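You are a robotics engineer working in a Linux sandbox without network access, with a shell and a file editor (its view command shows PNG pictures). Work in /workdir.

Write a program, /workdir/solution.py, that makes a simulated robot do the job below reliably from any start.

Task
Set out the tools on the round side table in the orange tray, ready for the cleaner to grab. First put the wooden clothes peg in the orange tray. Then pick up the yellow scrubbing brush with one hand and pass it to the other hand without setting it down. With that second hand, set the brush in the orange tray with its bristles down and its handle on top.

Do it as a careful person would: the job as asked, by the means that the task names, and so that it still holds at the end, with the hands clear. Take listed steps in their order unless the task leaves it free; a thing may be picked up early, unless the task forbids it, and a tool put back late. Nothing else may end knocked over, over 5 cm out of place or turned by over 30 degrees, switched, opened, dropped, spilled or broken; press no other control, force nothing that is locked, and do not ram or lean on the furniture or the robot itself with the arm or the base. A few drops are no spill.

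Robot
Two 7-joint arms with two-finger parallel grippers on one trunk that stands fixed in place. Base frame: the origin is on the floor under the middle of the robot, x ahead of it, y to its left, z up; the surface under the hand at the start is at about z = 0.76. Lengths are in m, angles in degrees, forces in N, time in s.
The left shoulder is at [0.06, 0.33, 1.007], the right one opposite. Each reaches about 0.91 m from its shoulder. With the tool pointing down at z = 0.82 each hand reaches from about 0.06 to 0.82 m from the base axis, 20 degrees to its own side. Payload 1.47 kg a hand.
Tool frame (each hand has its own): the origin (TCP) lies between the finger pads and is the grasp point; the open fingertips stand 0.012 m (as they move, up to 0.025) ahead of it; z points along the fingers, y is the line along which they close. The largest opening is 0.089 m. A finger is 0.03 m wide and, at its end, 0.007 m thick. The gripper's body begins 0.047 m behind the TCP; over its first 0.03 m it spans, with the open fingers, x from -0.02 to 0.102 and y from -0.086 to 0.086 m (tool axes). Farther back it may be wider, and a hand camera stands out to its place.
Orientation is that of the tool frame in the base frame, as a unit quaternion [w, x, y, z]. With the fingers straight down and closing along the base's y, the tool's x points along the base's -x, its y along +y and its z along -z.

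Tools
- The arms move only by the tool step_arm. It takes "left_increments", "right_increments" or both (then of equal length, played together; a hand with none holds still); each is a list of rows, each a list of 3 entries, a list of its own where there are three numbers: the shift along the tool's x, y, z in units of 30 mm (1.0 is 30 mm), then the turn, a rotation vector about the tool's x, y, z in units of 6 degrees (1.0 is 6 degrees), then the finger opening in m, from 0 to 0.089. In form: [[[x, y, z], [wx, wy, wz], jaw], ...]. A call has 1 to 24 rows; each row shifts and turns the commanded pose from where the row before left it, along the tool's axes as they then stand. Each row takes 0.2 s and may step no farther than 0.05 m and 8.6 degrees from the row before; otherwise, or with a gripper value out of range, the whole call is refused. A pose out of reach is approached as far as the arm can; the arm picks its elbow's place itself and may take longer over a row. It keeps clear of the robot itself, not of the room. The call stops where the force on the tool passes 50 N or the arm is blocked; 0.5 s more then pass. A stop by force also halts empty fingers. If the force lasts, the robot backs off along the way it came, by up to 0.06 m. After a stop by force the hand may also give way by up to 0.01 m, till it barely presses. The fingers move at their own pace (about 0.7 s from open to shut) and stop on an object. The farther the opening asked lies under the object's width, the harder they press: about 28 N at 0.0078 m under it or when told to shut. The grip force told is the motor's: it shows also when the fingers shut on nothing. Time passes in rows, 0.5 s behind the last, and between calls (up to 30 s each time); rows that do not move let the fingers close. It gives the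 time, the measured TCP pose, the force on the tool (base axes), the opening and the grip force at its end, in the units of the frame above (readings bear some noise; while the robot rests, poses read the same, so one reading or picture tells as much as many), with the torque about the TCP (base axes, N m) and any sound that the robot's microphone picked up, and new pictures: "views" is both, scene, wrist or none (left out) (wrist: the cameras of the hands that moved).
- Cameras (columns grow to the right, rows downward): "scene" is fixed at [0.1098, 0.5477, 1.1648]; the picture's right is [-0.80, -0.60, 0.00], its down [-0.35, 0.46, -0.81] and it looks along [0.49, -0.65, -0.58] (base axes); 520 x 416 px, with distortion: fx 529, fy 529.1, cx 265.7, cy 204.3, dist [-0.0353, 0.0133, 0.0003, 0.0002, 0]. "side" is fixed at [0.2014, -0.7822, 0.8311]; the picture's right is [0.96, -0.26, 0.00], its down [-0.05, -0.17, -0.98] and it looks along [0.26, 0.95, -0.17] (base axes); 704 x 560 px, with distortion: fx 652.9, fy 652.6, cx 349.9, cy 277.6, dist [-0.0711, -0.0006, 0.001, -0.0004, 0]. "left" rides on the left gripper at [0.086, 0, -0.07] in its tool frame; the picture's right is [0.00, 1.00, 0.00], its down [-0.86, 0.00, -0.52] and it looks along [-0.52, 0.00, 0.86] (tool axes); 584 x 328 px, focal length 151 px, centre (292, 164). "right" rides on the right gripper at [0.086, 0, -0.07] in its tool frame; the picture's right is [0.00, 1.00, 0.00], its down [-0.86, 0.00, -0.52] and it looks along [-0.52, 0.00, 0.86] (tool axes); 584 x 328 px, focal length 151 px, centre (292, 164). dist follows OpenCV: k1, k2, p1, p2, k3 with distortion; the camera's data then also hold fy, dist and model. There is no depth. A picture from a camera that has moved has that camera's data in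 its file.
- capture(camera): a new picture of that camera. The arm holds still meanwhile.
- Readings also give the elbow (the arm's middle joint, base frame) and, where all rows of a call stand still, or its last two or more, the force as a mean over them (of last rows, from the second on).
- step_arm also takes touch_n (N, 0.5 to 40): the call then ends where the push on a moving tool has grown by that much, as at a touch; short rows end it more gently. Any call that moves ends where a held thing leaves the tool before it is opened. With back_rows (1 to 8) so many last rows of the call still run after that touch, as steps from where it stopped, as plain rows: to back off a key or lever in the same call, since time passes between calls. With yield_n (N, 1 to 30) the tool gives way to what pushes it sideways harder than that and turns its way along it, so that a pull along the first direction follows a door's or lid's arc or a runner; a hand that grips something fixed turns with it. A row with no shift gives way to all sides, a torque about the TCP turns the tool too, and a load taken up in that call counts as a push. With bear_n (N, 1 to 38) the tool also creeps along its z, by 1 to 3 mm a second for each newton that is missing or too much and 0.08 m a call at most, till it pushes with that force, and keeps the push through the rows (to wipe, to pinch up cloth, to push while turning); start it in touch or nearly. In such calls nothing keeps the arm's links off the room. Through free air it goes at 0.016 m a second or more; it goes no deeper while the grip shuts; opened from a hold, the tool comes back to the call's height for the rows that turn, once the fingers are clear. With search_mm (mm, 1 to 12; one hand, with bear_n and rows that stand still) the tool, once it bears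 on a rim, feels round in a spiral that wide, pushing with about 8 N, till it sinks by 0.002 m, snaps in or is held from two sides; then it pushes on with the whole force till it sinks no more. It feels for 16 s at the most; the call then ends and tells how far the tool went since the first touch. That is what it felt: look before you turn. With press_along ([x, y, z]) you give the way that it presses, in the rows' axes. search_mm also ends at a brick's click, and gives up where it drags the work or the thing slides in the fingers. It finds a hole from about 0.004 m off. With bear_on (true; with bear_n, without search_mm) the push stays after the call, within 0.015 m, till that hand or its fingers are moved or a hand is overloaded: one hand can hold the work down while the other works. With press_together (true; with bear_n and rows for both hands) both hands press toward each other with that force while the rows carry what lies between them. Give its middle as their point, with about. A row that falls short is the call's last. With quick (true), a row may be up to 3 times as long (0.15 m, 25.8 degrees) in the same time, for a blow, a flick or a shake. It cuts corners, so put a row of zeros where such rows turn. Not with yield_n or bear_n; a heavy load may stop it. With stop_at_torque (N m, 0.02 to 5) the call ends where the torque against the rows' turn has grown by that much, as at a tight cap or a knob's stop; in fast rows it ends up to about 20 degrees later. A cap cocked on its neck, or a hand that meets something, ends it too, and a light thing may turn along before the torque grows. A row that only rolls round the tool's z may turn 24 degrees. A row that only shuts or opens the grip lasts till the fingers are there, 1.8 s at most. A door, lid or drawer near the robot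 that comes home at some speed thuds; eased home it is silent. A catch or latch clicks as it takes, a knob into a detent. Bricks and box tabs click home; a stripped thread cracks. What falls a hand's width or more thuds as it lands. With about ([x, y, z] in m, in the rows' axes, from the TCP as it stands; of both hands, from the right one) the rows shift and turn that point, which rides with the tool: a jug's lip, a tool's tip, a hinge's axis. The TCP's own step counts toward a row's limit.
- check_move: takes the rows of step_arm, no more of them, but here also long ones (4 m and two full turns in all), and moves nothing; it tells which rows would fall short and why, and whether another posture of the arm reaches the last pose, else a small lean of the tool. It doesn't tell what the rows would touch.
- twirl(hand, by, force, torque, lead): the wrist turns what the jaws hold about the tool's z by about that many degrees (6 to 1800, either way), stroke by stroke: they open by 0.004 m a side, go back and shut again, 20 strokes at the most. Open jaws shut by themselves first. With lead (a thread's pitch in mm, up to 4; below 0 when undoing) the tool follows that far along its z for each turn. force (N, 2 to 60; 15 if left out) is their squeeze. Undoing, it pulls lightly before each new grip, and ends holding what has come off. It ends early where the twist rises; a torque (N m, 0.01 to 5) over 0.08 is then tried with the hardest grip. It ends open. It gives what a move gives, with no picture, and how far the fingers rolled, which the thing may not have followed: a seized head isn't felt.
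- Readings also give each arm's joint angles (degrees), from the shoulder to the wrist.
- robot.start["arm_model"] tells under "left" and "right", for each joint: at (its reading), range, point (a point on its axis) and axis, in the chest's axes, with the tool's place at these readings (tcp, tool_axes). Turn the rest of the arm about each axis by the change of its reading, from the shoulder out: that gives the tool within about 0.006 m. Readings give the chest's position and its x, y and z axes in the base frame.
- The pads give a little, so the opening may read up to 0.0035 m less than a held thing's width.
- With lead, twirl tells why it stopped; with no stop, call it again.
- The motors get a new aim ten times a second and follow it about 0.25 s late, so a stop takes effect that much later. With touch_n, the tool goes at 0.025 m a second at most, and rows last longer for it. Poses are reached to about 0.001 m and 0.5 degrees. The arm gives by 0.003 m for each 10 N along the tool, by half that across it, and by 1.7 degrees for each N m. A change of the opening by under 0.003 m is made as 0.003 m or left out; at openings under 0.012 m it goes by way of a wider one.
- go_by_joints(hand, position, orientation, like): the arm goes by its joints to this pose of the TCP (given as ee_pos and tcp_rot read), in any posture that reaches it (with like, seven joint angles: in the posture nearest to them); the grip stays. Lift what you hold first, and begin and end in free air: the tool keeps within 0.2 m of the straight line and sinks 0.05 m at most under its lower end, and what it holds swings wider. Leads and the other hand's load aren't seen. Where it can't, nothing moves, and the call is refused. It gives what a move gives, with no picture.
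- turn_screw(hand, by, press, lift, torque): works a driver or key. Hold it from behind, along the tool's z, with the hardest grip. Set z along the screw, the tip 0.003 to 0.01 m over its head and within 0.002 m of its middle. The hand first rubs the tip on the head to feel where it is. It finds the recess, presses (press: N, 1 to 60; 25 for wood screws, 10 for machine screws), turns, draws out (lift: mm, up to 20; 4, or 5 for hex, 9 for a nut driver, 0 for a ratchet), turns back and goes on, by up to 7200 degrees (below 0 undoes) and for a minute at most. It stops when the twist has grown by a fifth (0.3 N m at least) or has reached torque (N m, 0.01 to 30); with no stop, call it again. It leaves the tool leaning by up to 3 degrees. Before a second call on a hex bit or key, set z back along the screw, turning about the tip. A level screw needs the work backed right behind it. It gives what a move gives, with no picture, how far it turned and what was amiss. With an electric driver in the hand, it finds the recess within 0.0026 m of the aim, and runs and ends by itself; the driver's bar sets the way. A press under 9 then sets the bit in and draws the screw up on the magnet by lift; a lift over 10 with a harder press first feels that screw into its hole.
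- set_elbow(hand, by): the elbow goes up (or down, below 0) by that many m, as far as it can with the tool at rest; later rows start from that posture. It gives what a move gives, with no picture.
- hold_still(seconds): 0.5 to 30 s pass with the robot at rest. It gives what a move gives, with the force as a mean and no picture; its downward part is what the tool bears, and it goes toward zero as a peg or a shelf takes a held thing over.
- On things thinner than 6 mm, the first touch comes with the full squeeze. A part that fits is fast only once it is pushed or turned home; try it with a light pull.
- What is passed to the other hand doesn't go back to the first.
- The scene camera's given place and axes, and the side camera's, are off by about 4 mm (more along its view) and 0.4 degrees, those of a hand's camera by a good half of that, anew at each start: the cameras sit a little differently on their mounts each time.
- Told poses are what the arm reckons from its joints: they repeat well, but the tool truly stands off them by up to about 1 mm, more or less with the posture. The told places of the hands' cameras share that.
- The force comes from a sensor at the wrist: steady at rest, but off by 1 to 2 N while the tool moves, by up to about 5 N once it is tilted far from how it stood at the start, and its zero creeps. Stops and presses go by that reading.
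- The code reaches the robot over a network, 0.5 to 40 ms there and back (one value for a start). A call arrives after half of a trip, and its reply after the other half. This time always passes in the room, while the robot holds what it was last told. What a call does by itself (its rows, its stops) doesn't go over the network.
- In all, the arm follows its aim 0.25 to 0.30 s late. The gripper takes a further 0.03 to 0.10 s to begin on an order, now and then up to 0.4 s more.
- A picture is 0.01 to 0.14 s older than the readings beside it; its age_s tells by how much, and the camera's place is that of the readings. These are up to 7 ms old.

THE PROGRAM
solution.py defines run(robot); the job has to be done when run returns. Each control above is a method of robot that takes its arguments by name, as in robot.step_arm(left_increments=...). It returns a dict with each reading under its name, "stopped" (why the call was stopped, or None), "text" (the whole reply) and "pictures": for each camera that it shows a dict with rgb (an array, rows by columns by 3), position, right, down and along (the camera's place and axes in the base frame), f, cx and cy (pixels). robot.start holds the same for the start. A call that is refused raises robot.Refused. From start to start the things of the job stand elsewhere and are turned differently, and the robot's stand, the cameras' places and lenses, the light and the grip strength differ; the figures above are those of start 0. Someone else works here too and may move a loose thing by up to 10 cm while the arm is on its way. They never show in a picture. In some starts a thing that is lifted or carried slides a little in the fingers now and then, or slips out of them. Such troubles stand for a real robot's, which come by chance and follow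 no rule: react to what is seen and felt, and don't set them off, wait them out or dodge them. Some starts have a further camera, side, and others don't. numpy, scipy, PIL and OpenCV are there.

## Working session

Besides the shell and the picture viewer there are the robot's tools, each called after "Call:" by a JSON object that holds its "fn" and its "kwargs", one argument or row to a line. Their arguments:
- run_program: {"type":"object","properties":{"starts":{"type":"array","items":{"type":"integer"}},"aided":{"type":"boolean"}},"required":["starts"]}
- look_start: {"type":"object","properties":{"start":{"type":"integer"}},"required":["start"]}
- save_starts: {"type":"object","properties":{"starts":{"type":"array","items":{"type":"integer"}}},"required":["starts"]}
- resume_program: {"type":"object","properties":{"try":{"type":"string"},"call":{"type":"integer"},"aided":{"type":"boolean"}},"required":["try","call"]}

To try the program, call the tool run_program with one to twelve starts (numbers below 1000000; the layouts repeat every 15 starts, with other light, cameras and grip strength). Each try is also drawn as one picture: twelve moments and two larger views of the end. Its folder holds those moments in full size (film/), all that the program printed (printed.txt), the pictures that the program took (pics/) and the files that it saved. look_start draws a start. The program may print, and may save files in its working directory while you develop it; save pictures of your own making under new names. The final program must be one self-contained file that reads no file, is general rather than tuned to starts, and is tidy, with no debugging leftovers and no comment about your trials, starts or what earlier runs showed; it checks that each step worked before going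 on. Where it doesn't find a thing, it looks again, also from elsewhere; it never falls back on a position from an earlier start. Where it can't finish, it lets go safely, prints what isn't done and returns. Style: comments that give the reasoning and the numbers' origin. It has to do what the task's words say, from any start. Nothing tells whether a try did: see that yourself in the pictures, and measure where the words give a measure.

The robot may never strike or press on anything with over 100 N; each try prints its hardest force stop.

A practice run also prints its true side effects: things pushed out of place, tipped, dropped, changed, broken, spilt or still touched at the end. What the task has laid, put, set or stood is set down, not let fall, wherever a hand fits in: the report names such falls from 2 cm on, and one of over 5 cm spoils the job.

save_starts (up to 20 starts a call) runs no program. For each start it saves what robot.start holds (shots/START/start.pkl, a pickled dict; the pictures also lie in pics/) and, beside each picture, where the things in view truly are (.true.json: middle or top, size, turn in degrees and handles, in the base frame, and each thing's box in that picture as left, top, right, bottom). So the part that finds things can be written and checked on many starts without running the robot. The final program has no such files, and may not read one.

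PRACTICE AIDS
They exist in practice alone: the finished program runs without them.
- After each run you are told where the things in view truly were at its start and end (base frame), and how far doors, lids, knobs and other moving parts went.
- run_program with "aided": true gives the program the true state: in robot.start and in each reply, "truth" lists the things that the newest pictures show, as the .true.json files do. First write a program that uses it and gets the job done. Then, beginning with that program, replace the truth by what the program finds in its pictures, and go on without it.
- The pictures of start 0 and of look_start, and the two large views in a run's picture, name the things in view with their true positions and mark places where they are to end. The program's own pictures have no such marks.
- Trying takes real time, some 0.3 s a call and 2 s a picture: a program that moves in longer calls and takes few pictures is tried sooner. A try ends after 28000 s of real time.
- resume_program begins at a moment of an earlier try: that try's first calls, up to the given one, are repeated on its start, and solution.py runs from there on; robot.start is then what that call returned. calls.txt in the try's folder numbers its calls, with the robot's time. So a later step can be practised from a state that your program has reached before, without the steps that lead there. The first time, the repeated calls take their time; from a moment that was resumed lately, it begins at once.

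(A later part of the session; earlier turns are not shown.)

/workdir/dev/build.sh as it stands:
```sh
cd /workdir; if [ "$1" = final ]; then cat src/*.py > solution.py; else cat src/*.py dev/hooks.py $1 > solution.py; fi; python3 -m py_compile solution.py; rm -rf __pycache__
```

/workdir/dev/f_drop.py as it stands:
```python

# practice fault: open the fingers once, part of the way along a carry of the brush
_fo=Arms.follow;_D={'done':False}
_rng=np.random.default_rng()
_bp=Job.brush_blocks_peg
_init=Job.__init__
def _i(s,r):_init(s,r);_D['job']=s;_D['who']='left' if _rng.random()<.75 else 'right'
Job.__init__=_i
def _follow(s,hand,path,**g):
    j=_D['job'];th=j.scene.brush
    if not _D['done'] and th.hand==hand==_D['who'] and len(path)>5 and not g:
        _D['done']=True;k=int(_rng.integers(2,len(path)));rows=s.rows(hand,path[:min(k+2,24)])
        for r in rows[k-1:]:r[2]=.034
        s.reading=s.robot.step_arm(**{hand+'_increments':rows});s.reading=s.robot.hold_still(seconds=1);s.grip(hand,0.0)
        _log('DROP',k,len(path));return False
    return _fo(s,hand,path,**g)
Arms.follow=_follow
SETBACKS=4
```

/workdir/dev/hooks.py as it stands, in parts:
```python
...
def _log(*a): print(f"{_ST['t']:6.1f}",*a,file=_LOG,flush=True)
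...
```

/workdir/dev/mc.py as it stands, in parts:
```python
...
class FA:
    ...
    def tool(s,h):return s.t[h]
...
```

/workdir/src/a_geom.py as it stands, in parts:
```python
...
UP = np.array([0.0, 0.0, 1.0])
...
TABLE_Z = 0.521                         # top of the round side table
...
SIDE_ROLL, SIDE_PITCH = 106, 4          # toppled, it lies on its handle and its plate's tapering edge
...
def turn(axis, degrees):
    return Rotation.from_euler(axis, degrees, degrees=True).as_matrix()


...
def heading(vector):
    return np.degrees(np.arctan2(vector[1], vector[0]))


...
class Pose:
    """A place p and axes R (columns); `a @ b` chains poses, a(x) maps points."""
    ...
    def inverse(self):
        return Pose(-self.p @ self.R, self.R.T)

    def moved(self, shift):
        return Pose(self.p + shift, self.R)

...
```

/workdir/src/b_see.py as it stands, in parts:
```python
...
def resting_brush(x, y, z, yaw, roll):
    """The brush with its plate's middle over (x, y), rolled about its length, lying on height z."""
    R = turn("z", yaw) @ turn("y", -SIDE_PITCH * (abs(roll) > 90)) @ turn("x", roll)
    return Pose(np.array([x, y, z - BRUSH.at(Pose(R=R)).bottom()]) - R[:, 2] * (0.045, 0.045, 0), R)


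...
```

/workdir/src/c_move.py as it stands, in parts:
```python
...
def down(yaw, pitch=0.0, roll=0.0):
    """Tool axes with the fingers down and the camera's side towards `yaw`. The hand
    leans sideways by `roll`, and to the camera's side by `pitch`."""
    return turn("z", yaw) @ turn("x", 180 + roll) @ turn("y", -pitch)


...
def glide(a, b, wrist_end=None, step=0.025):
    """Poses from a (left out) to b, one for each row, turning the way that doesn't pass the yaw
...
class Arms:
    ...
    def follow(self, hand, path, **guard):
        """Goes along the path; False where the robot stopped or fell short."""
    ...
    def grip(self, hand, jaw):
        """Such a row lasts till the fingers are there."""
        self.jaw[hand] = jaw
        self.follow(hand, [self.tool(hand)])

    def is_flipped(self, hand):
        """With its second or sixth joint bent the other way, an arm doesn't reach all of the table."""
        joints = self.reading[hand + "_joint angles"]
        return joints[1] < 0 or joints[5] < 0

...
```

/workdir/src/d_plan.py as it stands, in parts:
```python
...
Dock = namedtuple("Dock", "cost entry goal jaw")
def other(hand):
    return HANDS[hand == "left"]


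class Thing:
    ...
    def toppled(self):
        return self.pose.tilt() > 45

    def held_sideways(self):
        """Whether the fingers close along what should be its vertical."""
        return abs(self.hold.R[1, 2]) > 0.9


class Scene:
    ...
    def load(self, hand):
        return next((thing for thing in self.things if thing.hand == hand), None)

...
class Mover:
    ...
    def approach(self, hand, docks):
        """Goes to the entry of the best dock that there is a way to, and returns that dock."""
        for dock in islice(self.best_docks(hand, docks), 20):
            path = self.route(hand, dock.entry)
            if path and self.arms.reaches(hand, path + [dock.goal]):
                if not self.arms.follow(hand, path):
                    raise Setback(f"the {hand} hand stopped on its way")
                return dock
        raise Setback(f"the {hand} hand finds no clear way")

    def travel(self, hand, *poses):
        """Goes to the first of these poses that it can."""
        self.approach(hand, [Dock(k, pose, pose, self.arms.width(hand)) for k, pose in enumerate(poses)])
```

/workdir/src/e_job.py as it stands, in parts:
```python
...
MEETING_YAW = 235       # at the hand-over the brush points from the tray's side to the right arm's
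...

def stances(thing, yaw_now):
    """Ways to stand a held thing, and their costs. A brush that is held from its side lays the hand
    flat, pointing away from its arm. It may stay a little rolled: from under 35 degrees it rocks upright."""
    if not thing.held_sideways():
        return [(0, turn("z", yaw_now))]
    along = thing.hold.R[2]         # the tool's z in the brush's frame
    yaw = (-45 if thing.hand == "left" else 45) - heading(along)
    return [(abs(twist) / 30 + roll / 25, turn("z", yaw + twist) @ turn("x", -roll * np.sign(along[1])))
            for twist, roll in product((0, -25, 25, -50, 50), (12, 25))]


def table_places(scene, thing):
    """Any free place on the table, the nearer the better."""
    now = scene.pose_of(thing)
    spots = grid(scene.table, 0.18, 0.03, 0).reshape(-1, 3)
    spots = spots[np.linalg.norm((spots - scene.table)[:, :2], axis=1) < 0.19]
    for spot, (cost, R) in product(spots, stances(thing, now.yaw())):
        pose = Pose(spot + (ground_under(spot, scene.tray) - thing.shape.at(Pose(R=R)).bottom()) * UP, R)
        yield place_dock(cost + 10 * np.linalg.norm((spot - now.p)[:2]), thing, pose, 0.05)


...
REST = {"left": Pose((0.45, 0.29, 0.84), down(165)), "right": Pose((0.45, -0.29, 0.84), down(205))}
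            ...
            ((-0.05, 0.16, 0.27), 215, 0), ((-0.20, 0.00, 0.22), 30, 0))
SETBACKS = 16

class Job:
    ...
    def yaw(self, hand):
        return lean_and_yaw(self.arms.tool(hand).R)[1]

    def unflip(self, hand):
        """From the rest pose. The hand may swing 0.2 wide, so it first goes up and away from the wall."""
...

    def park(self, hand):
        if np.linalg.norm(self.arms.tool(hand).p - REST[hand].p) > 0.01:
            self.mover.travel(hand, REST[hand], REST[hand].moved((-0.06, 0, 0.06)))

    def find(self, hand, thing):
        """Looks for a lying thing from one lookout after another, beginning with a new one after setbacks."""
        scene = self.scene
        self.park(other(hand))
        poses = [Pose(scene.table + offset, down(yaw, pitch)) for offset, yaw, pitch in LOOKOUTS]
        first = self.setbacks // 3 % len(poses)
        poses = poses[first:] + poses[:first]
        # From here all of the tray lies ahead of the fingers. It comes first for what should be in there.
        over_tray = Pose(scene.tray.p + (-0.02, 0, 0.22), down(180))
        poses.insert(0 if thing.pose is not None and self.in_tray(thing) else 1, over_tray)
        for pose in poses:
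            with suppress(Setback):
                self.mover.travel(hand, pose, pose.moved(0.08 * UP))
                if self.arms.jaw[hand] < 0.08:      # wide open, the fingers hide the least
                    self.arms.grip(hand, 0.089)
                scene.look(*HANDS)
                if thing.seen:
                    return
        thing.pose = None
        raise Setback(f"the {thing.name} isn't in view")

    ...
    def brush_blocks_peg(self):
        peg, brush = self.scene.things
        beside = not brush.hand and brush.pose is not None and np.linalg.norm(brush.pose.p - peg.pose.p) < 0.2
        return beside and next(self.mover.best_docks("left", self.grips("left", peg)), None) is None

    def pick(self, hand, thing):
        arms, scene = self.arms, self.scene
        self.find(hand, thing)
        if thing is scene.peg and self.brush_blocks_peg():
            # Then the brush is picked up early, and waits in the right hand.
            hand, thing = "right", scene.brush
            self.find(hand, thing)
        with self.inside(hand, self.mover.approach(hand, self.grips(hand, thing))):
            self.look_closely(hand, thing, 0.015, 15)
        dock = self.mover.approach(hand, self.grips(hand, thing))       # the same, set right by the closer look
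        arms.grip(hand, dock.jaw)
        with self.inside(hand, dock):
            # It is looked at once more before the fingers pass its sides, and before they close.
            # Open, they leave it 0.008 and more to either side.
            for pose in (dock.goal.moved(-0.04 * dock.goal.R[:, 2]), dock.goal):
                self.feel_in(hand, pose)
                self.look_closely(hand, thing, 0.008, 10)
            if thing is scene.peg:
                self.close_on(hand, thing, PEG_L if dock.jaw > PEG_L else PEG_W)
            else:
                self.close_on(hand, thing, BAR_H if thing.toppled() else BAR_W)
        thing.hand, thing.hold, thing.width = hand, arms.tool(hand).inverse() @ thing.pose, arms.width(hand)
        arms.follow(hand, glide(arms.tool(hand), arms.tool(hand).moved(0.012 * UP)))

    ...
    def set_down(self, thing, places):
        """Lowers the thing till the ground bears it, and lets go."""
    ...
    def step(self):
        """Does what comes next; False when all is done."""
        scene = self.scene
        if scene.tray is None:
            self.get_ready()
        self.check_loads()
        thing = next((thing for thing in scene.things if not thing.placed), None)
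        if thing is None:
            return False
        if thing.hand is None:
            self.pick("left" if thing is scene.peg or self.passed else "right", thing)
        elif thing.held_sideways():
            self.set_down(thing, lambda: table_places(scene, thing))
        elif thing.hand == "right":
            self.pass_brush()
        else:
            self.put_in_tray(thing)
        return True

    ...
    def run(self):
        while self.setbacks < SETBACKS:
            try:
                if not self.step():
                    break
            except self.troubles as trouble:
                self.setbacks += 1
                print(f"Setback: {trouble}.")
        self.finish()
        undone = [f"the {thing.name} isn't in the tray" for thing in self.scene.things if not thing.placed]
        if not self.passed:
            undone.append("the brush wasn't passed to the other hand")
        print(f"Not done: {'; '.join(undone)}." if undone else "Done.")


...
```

```bash
cd /workdir && f(){ grep -v "find_tray\|find_peg\|view\|dock" | cut -c1-200; }; sed -n '152,190p' runs/017_start140/log.txt | f; echo; grep -A60 "130.8   dock" runs/017_start141/log.txt | f | head -24; echo; sed -n '116,124p;299,330p' runs/017_start143/log.txt | f | head -20
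```

```text
 117.2 set_down brush
 117.2     find_held_brush lr err[-2, -2, 2] y0 t105/106 m0.84 was err[-3, -2, 0] y-1 t106/106
 123.3   #106 l 24 [436, -94, 615] y284 l42 w 18.0 F [1, 1, -2] [20, 68, 29, 120, 8, -44, -62] e 1.07 
 128.6   #107 l 20 [412, -111, 654] y45 l78 w 18.0 F [0, 0, -2] [27, 92, 28, 106, -10, -88, 58] e 0.95 
 128.6     find_held_brush lr err[1, 3, -1] y-0 t11/13 m0.87 was err[-1, 1, -2] y-1 t12/13
 131.7   #111 l 1 [410, -113, 654] y45 l77 w 18.0 F [0, 0, -2] [86, 90, -27, 110, 29, -78, 124] e 0.96 
 136.0   #112 l 24 [411, -114, 605] y45 l77 w 18.0 F [0, 0, -2] [76, 96, -18, 98, 26, -80, 113] e 0.93 stopped in row 19 (left hand): the force on the tool changed by as much as was asked; the command
 137.0   #113 l 1 [411, -114, 605] y45 l77 w 38.1 F [0, 0, -1] [76, 96, -18, 98, 26, -80, 113] e 0.93 
 138.4   #114 l 4 [379, -82, 616] y45 l77 w 38.1 F [0, 0, -1] [70, 92, -10, 107, 22, -90, 107] e 0.95 
 138.4 pick left brush
 143.9   #116 l 24 [415, -35, 682] y263 l28 w 38.1 F [1, 0, 0] [95, 74, -65, 124, -57, -55, 39] e 1.07 
 147.2   #117 l 14 [436, -8, 720] y180 l0 w 38.1 F [1, 0, 0] [77, 82, -75, 82, -100, -76, -3] e 1.04 
 148.3   #118 l 1 [435, -8, 721] y180 l0 w 88.8 F [0, 0, 0] [78, 82, -75, 83, -100, -76, -3] e 1.04 
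 148.3     refit_brush lr err[0, -4, 0] y-0 t0/0 m0.89
 148.3     find_brush lr err[-1, -4, 0] y-0 t0/0 m0.88
 148.3   check left hand would fall short: row 8, 9 (row 8: the arm is stretched; short by 0.014 m and 5.0 degrees; another posture of the arm reaches the last pose)
 148.3   check left hand would fall short: row 7, 8, 9 (row 7: the arm is stretched; short by 0.007 m and 2.0 degrees; another posture of the arm reaches the last pose)
 148.3   check left hand would fall short: row 8, 9 (row 8: the arm is stretched; short by 0.008 m and 3.0 degrees; another posture of the arm reaches the last pose)
 148.3   check left hand would fall short: row 10 (row 10: the arm is stretched; short by 0.09 m and 0.0 degrees; another posture of the arm reaches the last pose)
 148.3   check left hand would fall short: row 6, 7, 8, 9, 10 (row 6: the arm would meet the other arm; short by 0.006 m and 2.0 degrees; another posture of the arm reaches the last pose)
 148.3   check left hand would fall short: row 17, 18, 19, 20, 21, 22, 23, 24 (row 17: joint 7 at its end (1 is at the shoulder); short by 0.005 m and 10.0 degrees; another posture of the arm reaches 
 148.3   check left hand would fall short: row 9, 10 (row 9: the arm is stretched; short by 0.005 m and 2.0 degrees; another posture of the arm reaches the last pose)
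 148.3   check left hand would fall short: row 6, 7, 8, 9, 10 (row 6: the arm would meet the other arm; short by 0.015 m and 5.0 degrees; another posture of the arm reaches the last pose)
 148.3   check left hand would fall short: row 10 (row 10: the arm is stretched; short by 0.09 m and 0.0 degrees; another posture of the arm reaches the last pose)
 148.3   check left hand would fall short: row 7, 8, 9, 10 (row 7: the arm would meet the other arm; short by 0.011 m and 5.0 degrees; another posture of the arm reaches the last pose)

 130.8     find_held_brush lr err[2, 2, -1] y2 t11/12 m0.65 was err[2, 1, -2] y1 t12/12
 132.9   #122 r 1 [437, -56, 653] y136 l78 w 18.0 F [0, 0, -1] [3, 89, 17, 123, -34, -93, -124] e 0.96 
 136.0   #123 r 24 [434, -62, 646] y136 l78 w 18.0 F [0, 0, -1] [-7, 94, 22, 124, -40, -88, -133] e 0.94 stopped in row 9 (right hand): the arm was blocked (forearm on something outside); the commande
 139.0   #124 r 21 [428, -54, 635] y136 l78 w 18.0 F [0, 0, -2] [-9, 98, 24, 122, -42, -86, -136] e 0.92 stopped in row 9 (right hand): the arm was blocked (forearm on something outside); the commande
 139.7   #125 r 1 [437, -56, 653] y136 l77 w 18.0 F [0, 0, -1] [-10, 94, 25, 125, -40, -86, -136] e 0.94 
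 139.7 SETBACK the brush met something over the ground
 139.7 set_down brush
 139.7     find_held_brush lr err[0, 2, 0] y3 t12/13 m0.69 was err[2, 2, -2] y2 t12/13
 139.7   check right hand would fall short: row 2 (row 2: the arm would meet the robot's body; short by 0.007 m and 0.0 degrees; another posture of the arm reaches the last pose)
 143.4   #130 r 2 [437, -46, 659] y136 l77 w 18.0 F [0, 0, -1] [-8, 93, 26, 126, -37, -86, -138] e 0.94 stopped in row 2 (right hand): the arm was blocked (forearm on something outside); the commanded
 143.4 SETBACK the right hand stopped on its way
 143.4 set_down brush
 143.4     find_held_brush lr err[-1, 1, 1] y3 t13/13 m0.70 was err[0, 2, 1] y3 t13/13
 145.9   #134 r 1 [435, -37, 665] y137 l77 w 18.0 F [0, 1, -2] [-7, 93, 27, 126, -36, -87, -138] e 0.95 stopped in row 1 (right hand): the arm was blocked (forearm on something outside); the commanded
 145.9 SETBACK the right hand stopped on its way
 145.9 set_down brush
 145.9     find_held_brush lr err[-1, 2, 1] y3 t12/13 m0.66 was err[-1, 1, 1] y3 t12/13
 148.4   #138 r 1 [436, -32, 667] y137 l77 w 18.0 F [-1, 0, -2] [-6, 92, 28, 126, -35, -87, -138] e 0.95 stopped in row 1 (right hand): the arm was blocked (forearm on something outside); the commande
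 148.4 SETBACK the right hand stopped on its way
 148.4 set_down brush
 148.4     find_held_brush lr err[0, 1, 1] y4 t12/13 m0.70 was err[0, 1, 0] y3 t12/13
 151.1   #142 r 1 [436, -29, 667] y137 l77 w 18.0 F [0, 0, -1] [-6, 92, 28, 126, -35, -87, -138] e 0.95 stopped in row 1 (right hand): the arm was blocked (forearm on something outside); the commanded
 151.1 SETBACK the right hand stopped on its way
 157.2   #144 r 24 [418, -258, 839] y205 l0 w 18.0 F [0, 0, -1] [-88, 43, 100, 145, -52, 57, -155] e 1.23 

  90.0   #80 r 9 [450, -290, 841] y205 l0 w 59.7 F [0, 0, 0] [-87, 34, 94, 140, -44, 53, -166] e 1.25 
  95.1   #82 l 21 [468, -64, 631] y287 l74 w 26.0 F [-1, 0, -4] [64, 89, 4, 86, 58, -76, -72] e 0.96 
  96.2   #83 l 2 [468, -64, 589] y286 l74 w 26.0 F [-1, -1, -4] [65, 98, 4, 75, 60, -74, -75] e 0.91 
  97.2   #84 l 1 [468, -64, 589] y286 l74 w 60.4 F [-1, 0, -3] [65, 98, 4, 75, 60, -74, -75] e 0.91 
  98.5   #85 l 3 [439, -61, 607] y286 l74 w 60.4 F [-1, 0, -2] [56, 95, 16, 82, 50, -85, -79] e 0.93 
  99.6   #86 l 1 [439, -60, 608] y286 l74 w 24.5 F [-1, -1, -1] [56, 95, 16, 82, 50, -85, -79] e 0.93 
  99.6 DROP
  99.6 set_down brush
  99.6     find_held_brush lr err[-16, -24, 29] y0 t60/44 m0.22 was err[-20, 0, 24] y11 t62/44
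 150.6   #222 l 9 [466, -19, 631] y308 l59 w 0.0 F [-1, -1, -2] [35, 76, 17, 118, 20, -76, -39] e 1.03 stopped in row 6 (left hand): the held thing left the tool; the commanded pose is now the measure
 150.6 SETBACK the left hand stopped on its way
 150.6 set_down brush
 150.6 SETBACK the brush slipped out
 156.8   #224 l 24 [451, 278, 831] y171 l2 w 0.0 F [0, 0, 0] [53, 36, -62, 115, -138, -53, -41] e 1.23 
 157.5   #225 l 1 [451, 290, 840] y165 l0 w 0.0 F [0, 1, -1] [51, 36, -62, 112, -141, -55, -45] e 1.23 
```

View /workdir/runs/017_start141/film.png

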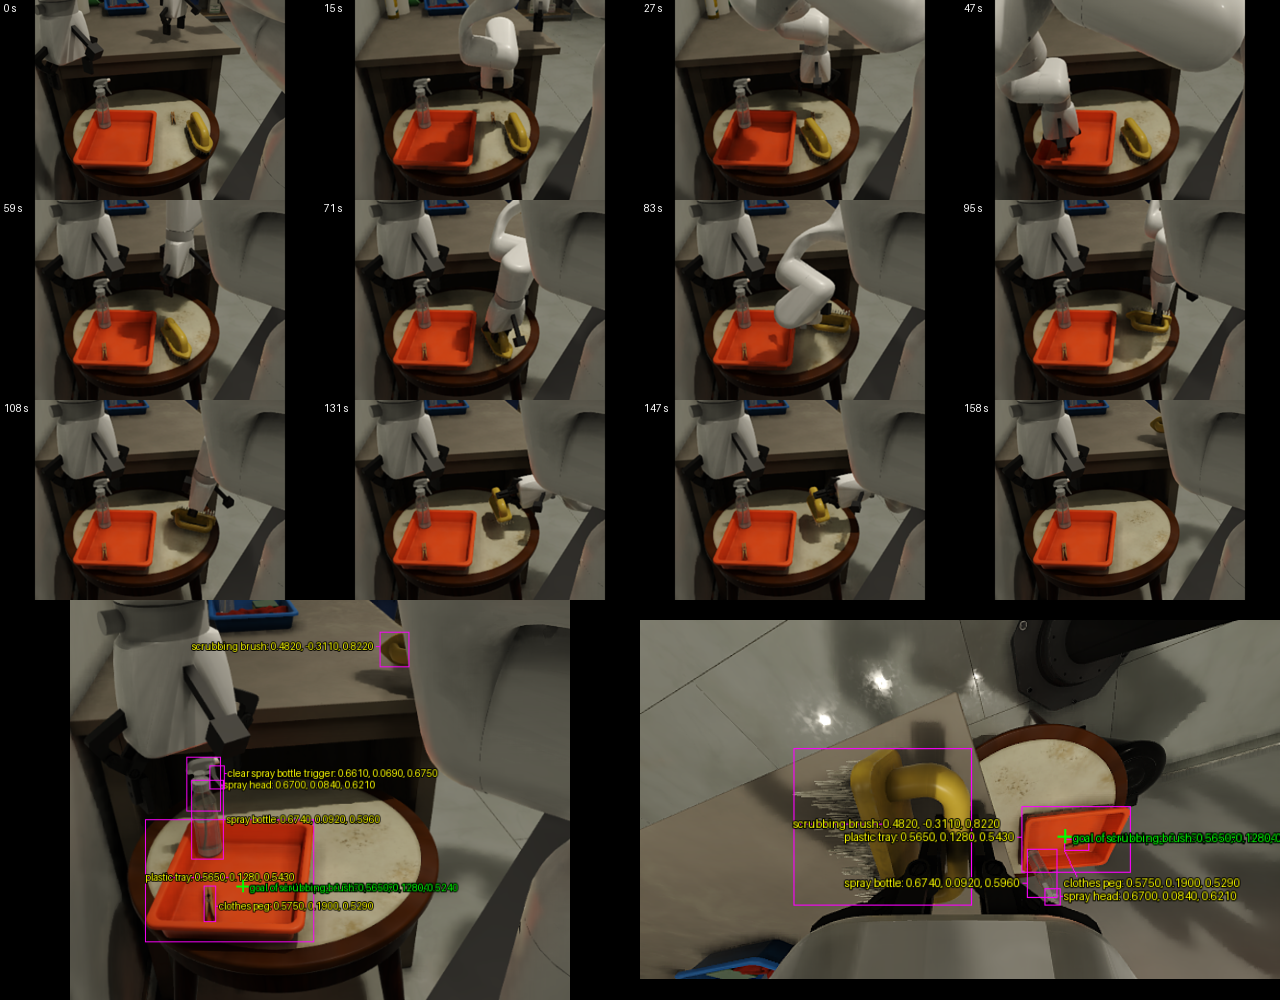

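```bash
cd /workdir && for r in 014_start120 014_start116 013_start103; do grep -B8 "put_in_tray brush" runs/$r/log.txt | grep "# *[0-9]* l" | tail -1 | cut -c1-150; done
export OMP_NUM_THREADS=1 && python3 - <<'EOF'
p='src/e_job.py';s=open(p).read()
a=s.index('def stances');b=s.index('def table_places')
s=s[:a]+'''def stances(thing, now):
    """Ways to stand a held thing, and their costs.

    A brush that is held from its side needs a hand that leans far, which the left arm does best
    when it points as at the hand-over. 25 degrees of roll may stay: from under about 33 (the
    bristles' half width over the height of its weight) it rocks upright. Failing that, it is laid back.
    """
    if not thing.held_sideways():
        return [(0, turn("z", now.yaw()))]
    along = thing.hold.R[2]         # the tool's z in the brush's frame
    level = turn("z", MEETING_YAW - heading(along))
    rolls = [(abs(twist - 20) / 30, twist, 25) for twist in (-20, 0, 20, 40, 60)] + [(9, 0, SIDE_ROLL)]
    return [(cost, turn("z", twist) @ level @ turn("x", -roll * np.sign(along[1]))) for cost, twist, roll in rolls]


'''+s[b:]
s=s.replace("stances(thing, now.yaw())","stances(thing, now)")
s=s.replace('''    def park(self, hand):
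        if np.linalg.norm(self.arms.tool(hand).p - REST[hand].p) > 0.01:
            self.mover.travel(hand, REST[hand], REST[hand].moved((-0.06, 0, 0.06)))
''','''    def park(self, hand):
        rest = REST[hand]
        if np.linalg.norm(self.arms.tool(hand).p - rest.p) > 0.01:
            self.mover.travel(hand, rest, rest.moved((-0.06, 0, 0.06)), Pose(rest.p, down(self.yaw(hand))))
            if not self.scene.load(hand):
                self.unflip(hand)
''')
s=s.replace('''        self.find(hand, thing)
        if thing is scene.peg and self.brush_blocks_peg():
            # Then the brush is picked up early, and waits in the right hand.
            hand, thing = "right", scene.brush
            self.find(hand, thing)
''','''        self.find(hand, thing)
        if thing is scene.peg and self.brush_blocks_peg():
            # Then the brush is picked up early, and waits in the right hand.
            hand, thing = "right", scene.brush
            self.find(hand, thing)
        if thing.toppled():
            self.park("right")
            hand = "left"
''')
s=s.replace('''        thing = next((thing for thing in scene.things if not thing.placed), None)
        if thing is None:
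            return False
        if thing.hand is None:
            self.pick("left" if thing is scene.peg or self.passed else "right", thing)
        elif thing.held_sideways():
            self.set_down(thing, lambda: table_places(scene, thing))
''','''        thing = next((thing for thing in scene.things if not thing.placed), None)
        if thing is None:
            return False
        if scene.brush.hand and scene.brush.held_sideways():
            self.set_down(scene.brush, lambda: table_places(scene, scene.brush))
            self.park("left")
        elif thing.hand is None:
            self.pick("left" if thing is scene.peg or self.passed else "right", thing)
''')
s=s.replace('''        while self.setbacks < SETBACKS:
            try:
''','''        for _ in range(STEPS):
            try:
''')
s=s.replace("SETBACKS = 16","STEPS = 30          # the job takes five; the rest are for setbacks")
s=s.replace('''        scene = self.scene
        self.park(other(hand))
        poses =''','''        scene = self.scene
        self.park(other(hand))
        if self.setbacks and self.arms.is_flipped(hand):
            self.park(hand)
        poses =''')
open(p,'w').write(s)
p='src/d_plan.py';s=open(p).read()
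s=s.replace('''                if not self.arms.follow(hand, path):
''','''                if not self.arms.follow(hand, path):
                    self.failed.append(dock.goal)
''')
open(p,'w').write(s)
EOF
cat > dev/f_top.py <<'EOF'

# practice fault: roll the held brush over low above the table and let it go
_D={'done':False};_rng=np.random.default_rng()
_st=Job.step
def _step(s):
    th=s.scene.brush
    if not _D['done'] and th.hand=='right':
        _D['done']=True;h=th.hand;s.park(other(h))
        docks=[]
        for _ in range(600):
            x,y=s.scene.table[:2]+_rng.uniform((-.2,-.17),(-.02,.03))
            P=resting_brush(x,y,TABLE_Z+.012,_rng.uniform(0,360),_rng.choice((-1,1))*50)
            g=P@th.hold.inverse()
            if g.R[2,2]<-.25 and g.R[0,2]>-.1:docks.append(Dock(_rng.random(),g.moved(.04*UP),g,.06))
        d=s.mover.approach(h,docks);s.arms.follow(h,glide(s.arms.tool(h),d.goal))
        s.arms.grip(h,.08);t=s.arms.tool(h);s.arms.follow(h,glide(t,t.moved(-.04*t.R[:,2]+.05*UP)));s.arms.grip(h,0.0);_log('DROP')
        s.passed=_rng.random()<.6
    return _st(s)
Job.step=_step
STEPS=14
EOF
sed -i 's/^SETBACKS=4/STEPS=16/' dev/f_drop.py
sh dev/build.sh dev/f_top.py
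```

```text
  78.0   #73 l 1 [490, -61, 635] y235 l54 w 26.0 F [0, 0, 0] [-11, 83, 49, 85, -1, 46, -114] e 1.01 
  76.2   #73 l 1 [565, -63, 633] y234 l53 w 26.0 F [-1, 0, 1] [-6, 96, 59, 57, -16, 62, -108] e 0.95 
  81.2   #71 l 1 [522, -48, 638] y233 l49 w 26.1 F [1, 3, 0] [-12, 85, 52, 79, -13, 50, -108] e 1.0 
```

Call:
{"fn": "run_program", "kwargs": {
  "starts": [144,145,146,147],
  "aided": true
}}

```text
start 144: the program ran to its end; ended at 191 s after 109 calls; force stops 0; side effects: none; picture: runs/018_start144/film.png
truly, at the start (base frame, m): clothes peg middle [0.421, -0.013, 0.526], turned 139.0 degrees; orange tray top [0.59, 0.103, 0.524], turned -57.0 degrees; scrubbing brush middle [0.51, -0.13, 0.563], turned -27.0 degrees; spray head middle [0.695, 0.06, 0.621], turned 62.0 degrees; clear spray bottle trigger middle [0.686, 0.044, 0.675], turned to -0.0 degrees (shut 0.0, open 20.0); spray bottle middle [0.699, 0.067, 0.596], turned 62.0 degrees; plastic tray middle [0.59, 0.103, 0.543], turned -57.0 degrees; round side table middle [0.602, -0.028, 0.261], turned -45.0 degrees
truly, at the end (base frame, m): clothes peg middle [0.6, 0.168, 0.529], turned 139.0 degrees; orange tray top [0.59, 0.103, 0.524], turned -57.0 degrees; scrubbing brush middle [0.514, -0.145, 0.563], turned -120.0 degrees; spray head middle [0.695, 0.06, 0.621], turned 62.0 degrees; clear spray bottle trigger middle [0.686, 0.044, 0.675], turned to -0.0 degrees (shut 0.0, open 20.0); plastic tray middle [0.59, 0.103, 0.543], turned -57.0 degrees; spray bottle middle [0.699, 0.067, 0.596], turned 62.0 degrees
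truly, parts that move: clear spray bottle trigger turns from 0 (shut) to 20 (open) degrees: -0 at the start, -0 to -0 on the way, -0 at the end; floor bin lid turns from 0 (shut) to 98 (open) degrees: -0 at the start, -0 to -0 on the way, -0 at the end
Setback: the brush slipped out.
Setback: the right hand finds no clear way.
Setback: the right hand finds no clear way.
Setback: the right hand finds no clear way.
Setback: the right hand finds no clear way.
Setback: the right hand finds no clear way.
Setback: the right hand finds no clear way.
Setback: the right hand finds no clear way.
Setback: the right hand finds no clear way.
Setback: the right hand finds no clear way.
Not done: the brush isn't in the tray; the brush wasn't passed to the other hand.

start 145: the program ran to its end; ended at 339 s after 295 calls; force stops 0; side effects: scrubbing brush was let fall 3 cm into its place; picture: runs/018_start145/film.png
truly, at the start (base frame, m): clothes peg middle [0.394, -0.046, 0.526], turned -169.0 degrees; orange tray top [0.594, 0.099, 0.524], turned -57.0 degrees; scrubbing brush middle [0.488, -0.123, 0.563], turned 173.0 degrees; plastic tray middle [0.594, 0.099, 0.543], turned -57.0 degrees; clear spray bottle trigger middle [0.69, 0.04, 0.675], turned to -0.0 degrees (shut 0.0, open 20.0); spray head middle [0.699, 0.055, 0.621], turned 62.0 degrees; spray bottle middle [0.703, 0.063, 0.596], turned 62.0 degrees; round side table middle [0.607, -0.032, 0.261], turned -45.0 degrees; floor bin lid middle [0.372, 0.346, 0.331], turned to -0.0 degrees (shut 0.0, open 98.0)
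truly, at the end (base frame, m): clothes peg middle [0.607, 0.16, 0.529], turned -57.0 degrees; orange tray top [0.594, 0.1, 0.524], turned -57.0 degrees; scrubbing brush middle [0.505, -0.083, 0.587], turned 3.0 degrees; spray head middle [0.699, 0.056, 0.621], turned 62.0 degrees; clear spray bottle trigger middle [0.691, 0.04, 0.675], turned to -0.0 degrees (shut 0.0, open 20.0); plastic tray middle [0.594, 0.1, 0.543], turned -57.0 degrees; spray bottle middle [0.703, 0.063, 0.596], turned 62.0 degrees
truly, parts that move: clear spray bottle trigger turns from 0 (shut) to 20 (open) degrees: -0 at the start, -0 to -0 on the way, -0 at the end; floor bin lid turns from 0 (shut) to 98 (open) degrees: -0 at the start, -0 to -0 on the way, -0 at the end
Setback: the peg has moved.
Setback: the brush slipped out.
Setback: the brush isn't in view.
Setback: the brush isn't in view.
Setback: the brush isn't in view.
Setback: the brush isn't in view.
Setback: the brush isn't in view.
Setback: the brush isn't in view.
Setback: the brush isn't in view.
Not done: the brush isn't in the tray; the brush wasn't passed to the other hand.

start 146: the program ran to its end; ended at 168 s after 163 calls; force stops 0; side effects: none; picture: runs/018_start146/film.png
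truly, at the start (base frame, m): clothes peg middle [0.516, -0.059, 0.526], turned -155.0 degrees; orange tray top [0.664, 0.1, 0.524], turned -57.0 degrees; scrubbing brush middle [0.527, -0.152, 0.563], turned -144.0 degrees; spray head middle [0.769, 0.056, 0.621], turned 62.0 degrees; clear spray bottle trigger middle [0.76, 0.04, 0.675], turned to -0.0 degrees (shut 0.0, open 20.0); plastic tray middle [0.664, 0.1, 0.543], turned -57.0 degrees; spray bottle middle [0.773, 0.064, 0.596], turned 62.0 degrees; round side table middle [0.677, -0.032, 0.261], turned -45.0 degrees
truly, at the end (base frame, m): clothes peg middle [0.667, 0.177, 0.529], turned -71.0 degrees; orange tray top [0.664, 0.1, 0.524], turned -57.0 degrees; scrubbing brush middle [0.642, 0.087, 0.566], turned 138.0 degrees; plastic tray middle [0.664, 0.1, 0.543], turned -57.0 degrees; spray head middle [0.769, 0.056, 0.621], turned 62.0 degrees; clear spray bottle trigger middle [0.76, 0.04, 0.675], turned to -0.0 degrees (shut 0.0, open 20.0)
truly, parts that move: clear spray bottle trigger turns from 0 (shut) to 20 (open) degrees: -0 at the start, -0 to -0 on the way, -0 at the end; floor bin lid turns from 0 (shut) to 98 (open) degrees: -0 at the start, -0 to -0 on the way, -0 at the end
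Setback: the brush has moved.
Setback: the brush slipped out.
Done.

start 147: the program ran to its end; ended at 332 s after 269 calls; force stops 0; side effects: scrubber on the floor; scrubber was dropped, not set down; picture: runs/018_start147/film.png
truly, at the start (base frame, m): clothes peg middle [0.382, 0.019, 0.526], turned 103.0 degrees; orange tray top [0.588, 0.176, 0.524], turned -57.0 degrees; scrubbing brush middle [0.479, -0.107, 0.563], turned 65.0 degrees; plastic tray middle [0.588, 0.176, 0.543], turned -57.0 degrees; spray head middle [0.693, 0.132, 0.621], turned 62.0 degrees; clear spray bottle trigger middle [0.685, 0.116, 0.675], turned to -0.0 degrees (shut 0.0, open 20.0); spray bottle middle [0.697, 0.139, 0.596], turned 62.0 degrees; round side table middle [0.601, 0.044, 0.261], turned -45.0 degrees; floor bin lid middle [0.372, 0.416, 0.331], turned to -0.0 degrees (shut 0.0, open 98.0)
truly, at the end (base frame, m): clothes peg middle [0.6, 0.244, 0.529], turned 92.0 degrees; orange tray top [0.59, 0.178, 0.524], turned -58.0 degrees; scrubbing brush middle [-0.08, 0.333, 0.026], turned 133.0 degrees; spray head middle [0.694, 0.132, 0.621], turned 61.0 degrees; clear spray bottle trigger middle [0.685, 0.117, 0.675], turned to -0.0 degrees (shut 0.0, open 20.0); plastic tray middle [0.59, 0.178, 0.543], turned -58.0 degrees; spray bottle middle [0.698, 0.14, 0.596], turned 61.0 degrees
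truly, parts that move: clear spray bottle trigger turns from 0 (shut) to 20 (open) degrees: -0 at the start, -0 to -0 on the way, -0 at the end; floor bin lid turns from 0 (shut) to 98 (open) degrees: -0 at the start, -0 to -0 on the way, -0 at the end
Setback: the brush slipped out.
Setback: the brush isn't in view.
Setback: the brush isn't in view.
Setback: the brush isn't in view.
Setback: the brush isn't in view.
Not done: the brush isn't in the tray.
```

```bash
cd /workdir && f(){ grep -v "find_tray\|find_peg\|view\|dock" | cut -c1-190; }; grep -A200 DROP runs/018_start147/log.txt | f | sed -n '1,75p' | grep -v "refit\|w 35\.\|w 88" | head -42;echo; grep -A200 DROP runs/018_start145/log.txt | f | grep -v "refit\|w 35\.\|w 88"| head -22; echo;  grep -A200 DROP runs/018_start144/log.txt | f | grep -A14 set_down | cut -c1-150
```

```text
  82.1 DROP
  82.1 pick left brush
  86.1   #66 r 13 [450, -290, 840] y205 l0 w 0.0 F [-1, 0, 0] [-82, 65, 97, 137, -68, 77, -151] e 1.14 
  89.2     find_brush lr err[-2, 1, -1] y-1 t106/106 m0.85
  94.6   #76 l 1 [397, 27, 641] y202 l16 w 36.0 F [0, 0, 0] [-8, 52, 34, 126, -86, 11, -59] e 1.15 
  97.3   #77 l 11 [399, 13, 592] y202 l16 w 36.0 F [0, 0, 0] [-3, 60, 30, 118, -94, 10, -53] e 1.11 
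  99.5   #79 l 8 [400, 2, 554] y202 l17 w 36.0 F [0, 0, 0] [0, 68, 28, 111, -99, 10, -49] e 1.07 
 100.7   #81 l 1 [400, 2, 554] y202 l17 w 18.0 F [0, 0, 0] [0, 68, 28, 111, -99, 10, -49] e 1.07 
 101.6   #82 l 1 [400, 2, 566] y202 l16 w 18.0 F [0, 0, -1] [0, 66, 28, 113, -97, 10, -50] e 1.09 
 101.6 set_down brush
 101.6     find_held_brush lr err[-1, 0, -3] y-2 t106/107 m0.71 was err[1, -1, -1] y-3 t106/107
 108.5   #86 l 24 [430, -56, 654] y341 l63 w 18.0 F [-1, 1, -1] [-37, 98, 58, 114, -31, 18, -4] e 0.94 
 109.2   #87 l 1 [431, -59, 656] y347 l65 w 18.0 F [-1, 0, -1] [-36, 98, 58, 114, -28, 18, -1] e 0.94 
 109.2     find_held_brush lr err[1, 1, 2] y-1 t28/27 m0.83 was err[0, -2, 0] y2 t25/27
 111.5   #91 l 1 [430, -60, 654] y347 l67 w 18.0 F [-1, 1, -1] [-38, 102, 58, 113, -28, 20, -4] e 0.92 
 115.5   #92 l 24 [430, -60, 610] y347 l67 w 18.0 F [-1, 0, 1] [-37, 107, 57, 107, -28, 21, -8] e 0.89 stopped in row 17 (left hand): the force on the tool changed by as much as was asked; t
 116.7   #93 l 9 [430, -60, 609] y346 l68 w 18.0 F [-1, 1, 0] [-37, 107, 57, 107, -28, 21, -9] e 0.89 stopped in row 4 (left hand): the force on the tool changed by as much as was asked; the
 117.7   #94 l 1 [430, -60, 608] y347 l68 w 38.4 F [-2, 0, 0] [-37, 107, 57, 106, -27, 22, -9] e 0.89 
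 119.0   #95 l 4 [450, 21, 644] y346 l67 w 38.4 F [-1, 0, 0] [-49, 100, 57, 113, -26, 30, -11] e 0.93 
 124.5   #97 l 24 [450, 229, 796] y206 l15 w 38.1 F [0, 0, 0] [-77, 67, 86, 136, -64, 62, -103] e 1.12 
 126.6   #98 l 7 [450, 290, 840] y165 l0 w 38.1 F [0, 0, 0] [-82, 64, 97, 137, -67, 76, -141] e 1.14 
 126.6 pick left brush
 129.7   #100 l 12 [460, 40, 721] y180 l0 w 38.1 F [0, 0, 0] [-28, 69, 72, 116, -78, 65, -98] e 1.1 
 130.9     find_brush lr err[-2, -1, -1] y-0 t106/106 m0.89
 145.8   #114 l 1 [380, 6, 555] y309 l17 w 18.0 F [0, 0, 0] [-5, 78, 51, 115, -109, 62, 65] e 1.03 
 146.5   #115 l 1 [379, 7, 566] y309 l16 w 18.0 F [0, 0, -1] [-5, 77, 52, 116, -108, 62, 65] e 1.04 
 146.5 set_down brush
 146.5     find_held_brush lr err[1, -1, -4] y-2 t106/109 m0.82 was err[1, -1, -1] y-3 t106/109
 151.5   #119 l 14 [431, 33, 658] y346 l65 w 18.0 F [-1, 0, -1] [-58, 106, 59, 118, -48, 34, 6] e 0.9 
 151.5     find_held_brush lr err[1, 0, 3] y-2 t25/29 m0.79 was err[0, -4, -1] y1 t25/29
 154.3   #123 l 1 [430, 31, 653] y346 l65 w 18.0 F [-1, 1, -1] [-58, 105, 58, 118, -47, 32, 3] e 0.9 
 158.3   #124 l 24 [430, 29, 610] y345 l65 w 18.0 F [-1, 1, 1] [-53, 105, 54, 114, -39, 29, -6] e 0.9 stopped in row 17 (left hand): the force on the tool changed by as much as was asked; th
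 159.7   #125 l 9 [430, 29, 608] y345 l65 w 18.0 F [-1, 0, 0] [-53, 105, 54, 113, -39, 29, -7] e 0.9 stopped in row 4 (left hand): the force on the tool changed by as much as was asked; the 
 160.7   #126 l 1 [430, 30, 608] y345 l65 w 38.4 F [-1, 1, 0] [-53, 105, 54, 113, -39, 29, -6] e 0.9 
 162.0   #127 l 4 [450, 107, 646] y345 l65 w 38.4 F [-1, 0, 0] [-63, 98, 56, 117, -35, 38, -10] e 0.93 
 167.5   #129 l 24 [450, 249, 796] y205 l14 w 38.1 F [0, 0, 1] [-80, 73, 88, 136, -68, 67, -103] e 1.09 
 169.6   #130 l 7 [450, 290, 840] y165 l0 w 38.1 F [0, 0, 0] [-82, 69, 98, 137, -70, 80, -140] e 1.12 
 169.6 pick left brush
 172.9   #132 l 12 [461, 39, 720] y180 l0 w 38.1 F [0, 0, 0] [-30, 74, 75, 116, -82, 70, -97] e 1.07 
 174.0     find_brush lr err[-2, -2, 0] y-1 t106/109 m0.87
 188.6   #146 l 1 [319, 109, 554] y310 l16 w 18.0 F [0, 0, 0] [-25, 81, 51, 137, -125, 70, 70] e 1.02 
 189.3   #147 l 1 [318, 109, 566] y310 l16 w 18.0 F [0, 0, -1] [-26, 80, 52, 138, -124, 70, 70] e 1.03 

  96.1 DROP
  96.1 pick right brush
  98.6   #86 r 9 [463, -35, 721] y180 l0 w 0.0 F [0, 0, 0] [-5, 40, 42, 118, -45, 38, -113] e 1.2 
  99.9     find_brush lr err[-4, 0, -1] y-1 t106/106 m0.83
 118.6   #102 l 1 [498, -68, 554] y174 l17 w 18.5 F [0, 0, 0] [-4, 87, 49, 85, -66, 37, -121] e 0.99 
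 119.5   #103 l 1 [497, -69, 566] y174 l17 w 18.5 F [-1, 0, -2] [-5, 86, 50, 87, -67, 38, -120] e 0.99 
 119.5 set_down brush
 119.5     find_held_brush lr err[-1, -2, -2] y0 t105/106 m0.75 was err[-2, 0, -1] y-1 t106/106
 125.7   #107 l 24 [451, -74, 694] y286 l47 w 18.5 F [0, 0, -2] [-24, 76, 56, 115, -31, 16, -40] e 1.05 
 130.3   #108 l 16 [525, -177, 659] y345 l64 w 18.5 F [-1, 0, -1] [-6, 97, 62, 78, -4, 28, -12] e 0.95 
 130.3     find_held_brush lr err[0, -1, -2] y0 t25/26 m0.81 was err[-1, -1, -4] y-1 t25/26
 131.6   #112 l 1 [525, -177, 656] y345 l63 w 18.5 F [0, 0, -2] [-6, 97, 62, 78, -4, 28, -11] e 0.95 
 136.0   #113 l 24 [524, -177, 607] y346 l63 w 18.5 F [0, 0, 0] [-3, 103, 62, 70, -4, 29, -15] e 0.92 stopped in row 19 (left hand): the force on the tool changed by as much as was asked; th
 136.9   #114 l 1 [524, -176, 607] y346 l63 w 38.3 F [-1, 0, -1] [-3, 103, 61, 70, -4, 29, -15] e 0.92 
 138.5   #115 l 4 [545, -99, 649] y346 l63 w 38.9 F [0, 0, -2] [-17, 95, 60, 84, -4, 31, -15] e 0.96 
 144.8   #117 l 24 [472, 202, 796] y206 l14 w 38.3 F [0, 0, 0] [-67, 54, 80, 133, -54, 51, -106] e 1.17 
 146.9   #118 l 7 [451, 290, 840] y165 l0 w 38.3 F [0, 0, 0] [-84, 52, 95, 138, -60, 66, -146] e 1.19 
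 146.9 pick right brush
 150.0     find_brush lr err[6, -3, -24] y-176 t0/21 m0.18
 152.9     find_brush lr err[3, -23, -24] y-13 t0/21 m0.37
 155.3     find_brush lr err[3, -29, -24] y-12 t0/21 m0.31
 158.6     find_brush lr err[8, -7, -24] y-178 t0/21 m0.10

  86.7 set_down brush
  86.7     find_held_brush lr err[1, 4, 1] y-1 t3/1 m0.60 was err[1, 3, 1] y-1 t2/1
 174.7   #99 r 8 [526, -114, 648] y60 l38 w 25.5 F [0, 0, -1] [24, 52, 16, 104, -67, 57, 29] e 1.15 
 174.7     find_held_brush lr err[0, -1, 1] y1 t4/2 m0.49 was err[2, 3, 1] y-1 t0/2
 176.6   #103 r 1 [523, -114, 645] y60 l38 w 25.3 F [0, 0, -1] [24, 52, 16, 104, -67, 57, 29] e 1.15 
 180.5   #104 r 24 [524, -115, 601] y60 l39 w 25.3 F [0, 0, 0] [24, 59, 15, 99, -70, 56, 31] e 1.11 stopped in row 17 (right hand): the force on the t
 181.6   #105 r 1 [524, -115, 601] y60 l39 w 45.2 F [0, 0, 0] [24, 59, 15, 99, -70, 56, 31] e 1.12 
 182.7   #106 r 2 [524, -114, 646] y60 l39 w 45.2 F [0, 0, 0] [23, 52, 17, 104, -67, 58, 29] e 1.15 
 188.2   #108 r 24 [460, -268, 825] y187 l5 w 45.2 F [0, 0, 0] [-34, 1, 44, 143, -10, 35, -169] e 1.3 
 190.9   #109 r 3 [450, -290, 840] y205 l0 w 45.2 F [0, 0, 0] [-82, 68, 98, 137, -69, 79, -151] e 1.12 
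```

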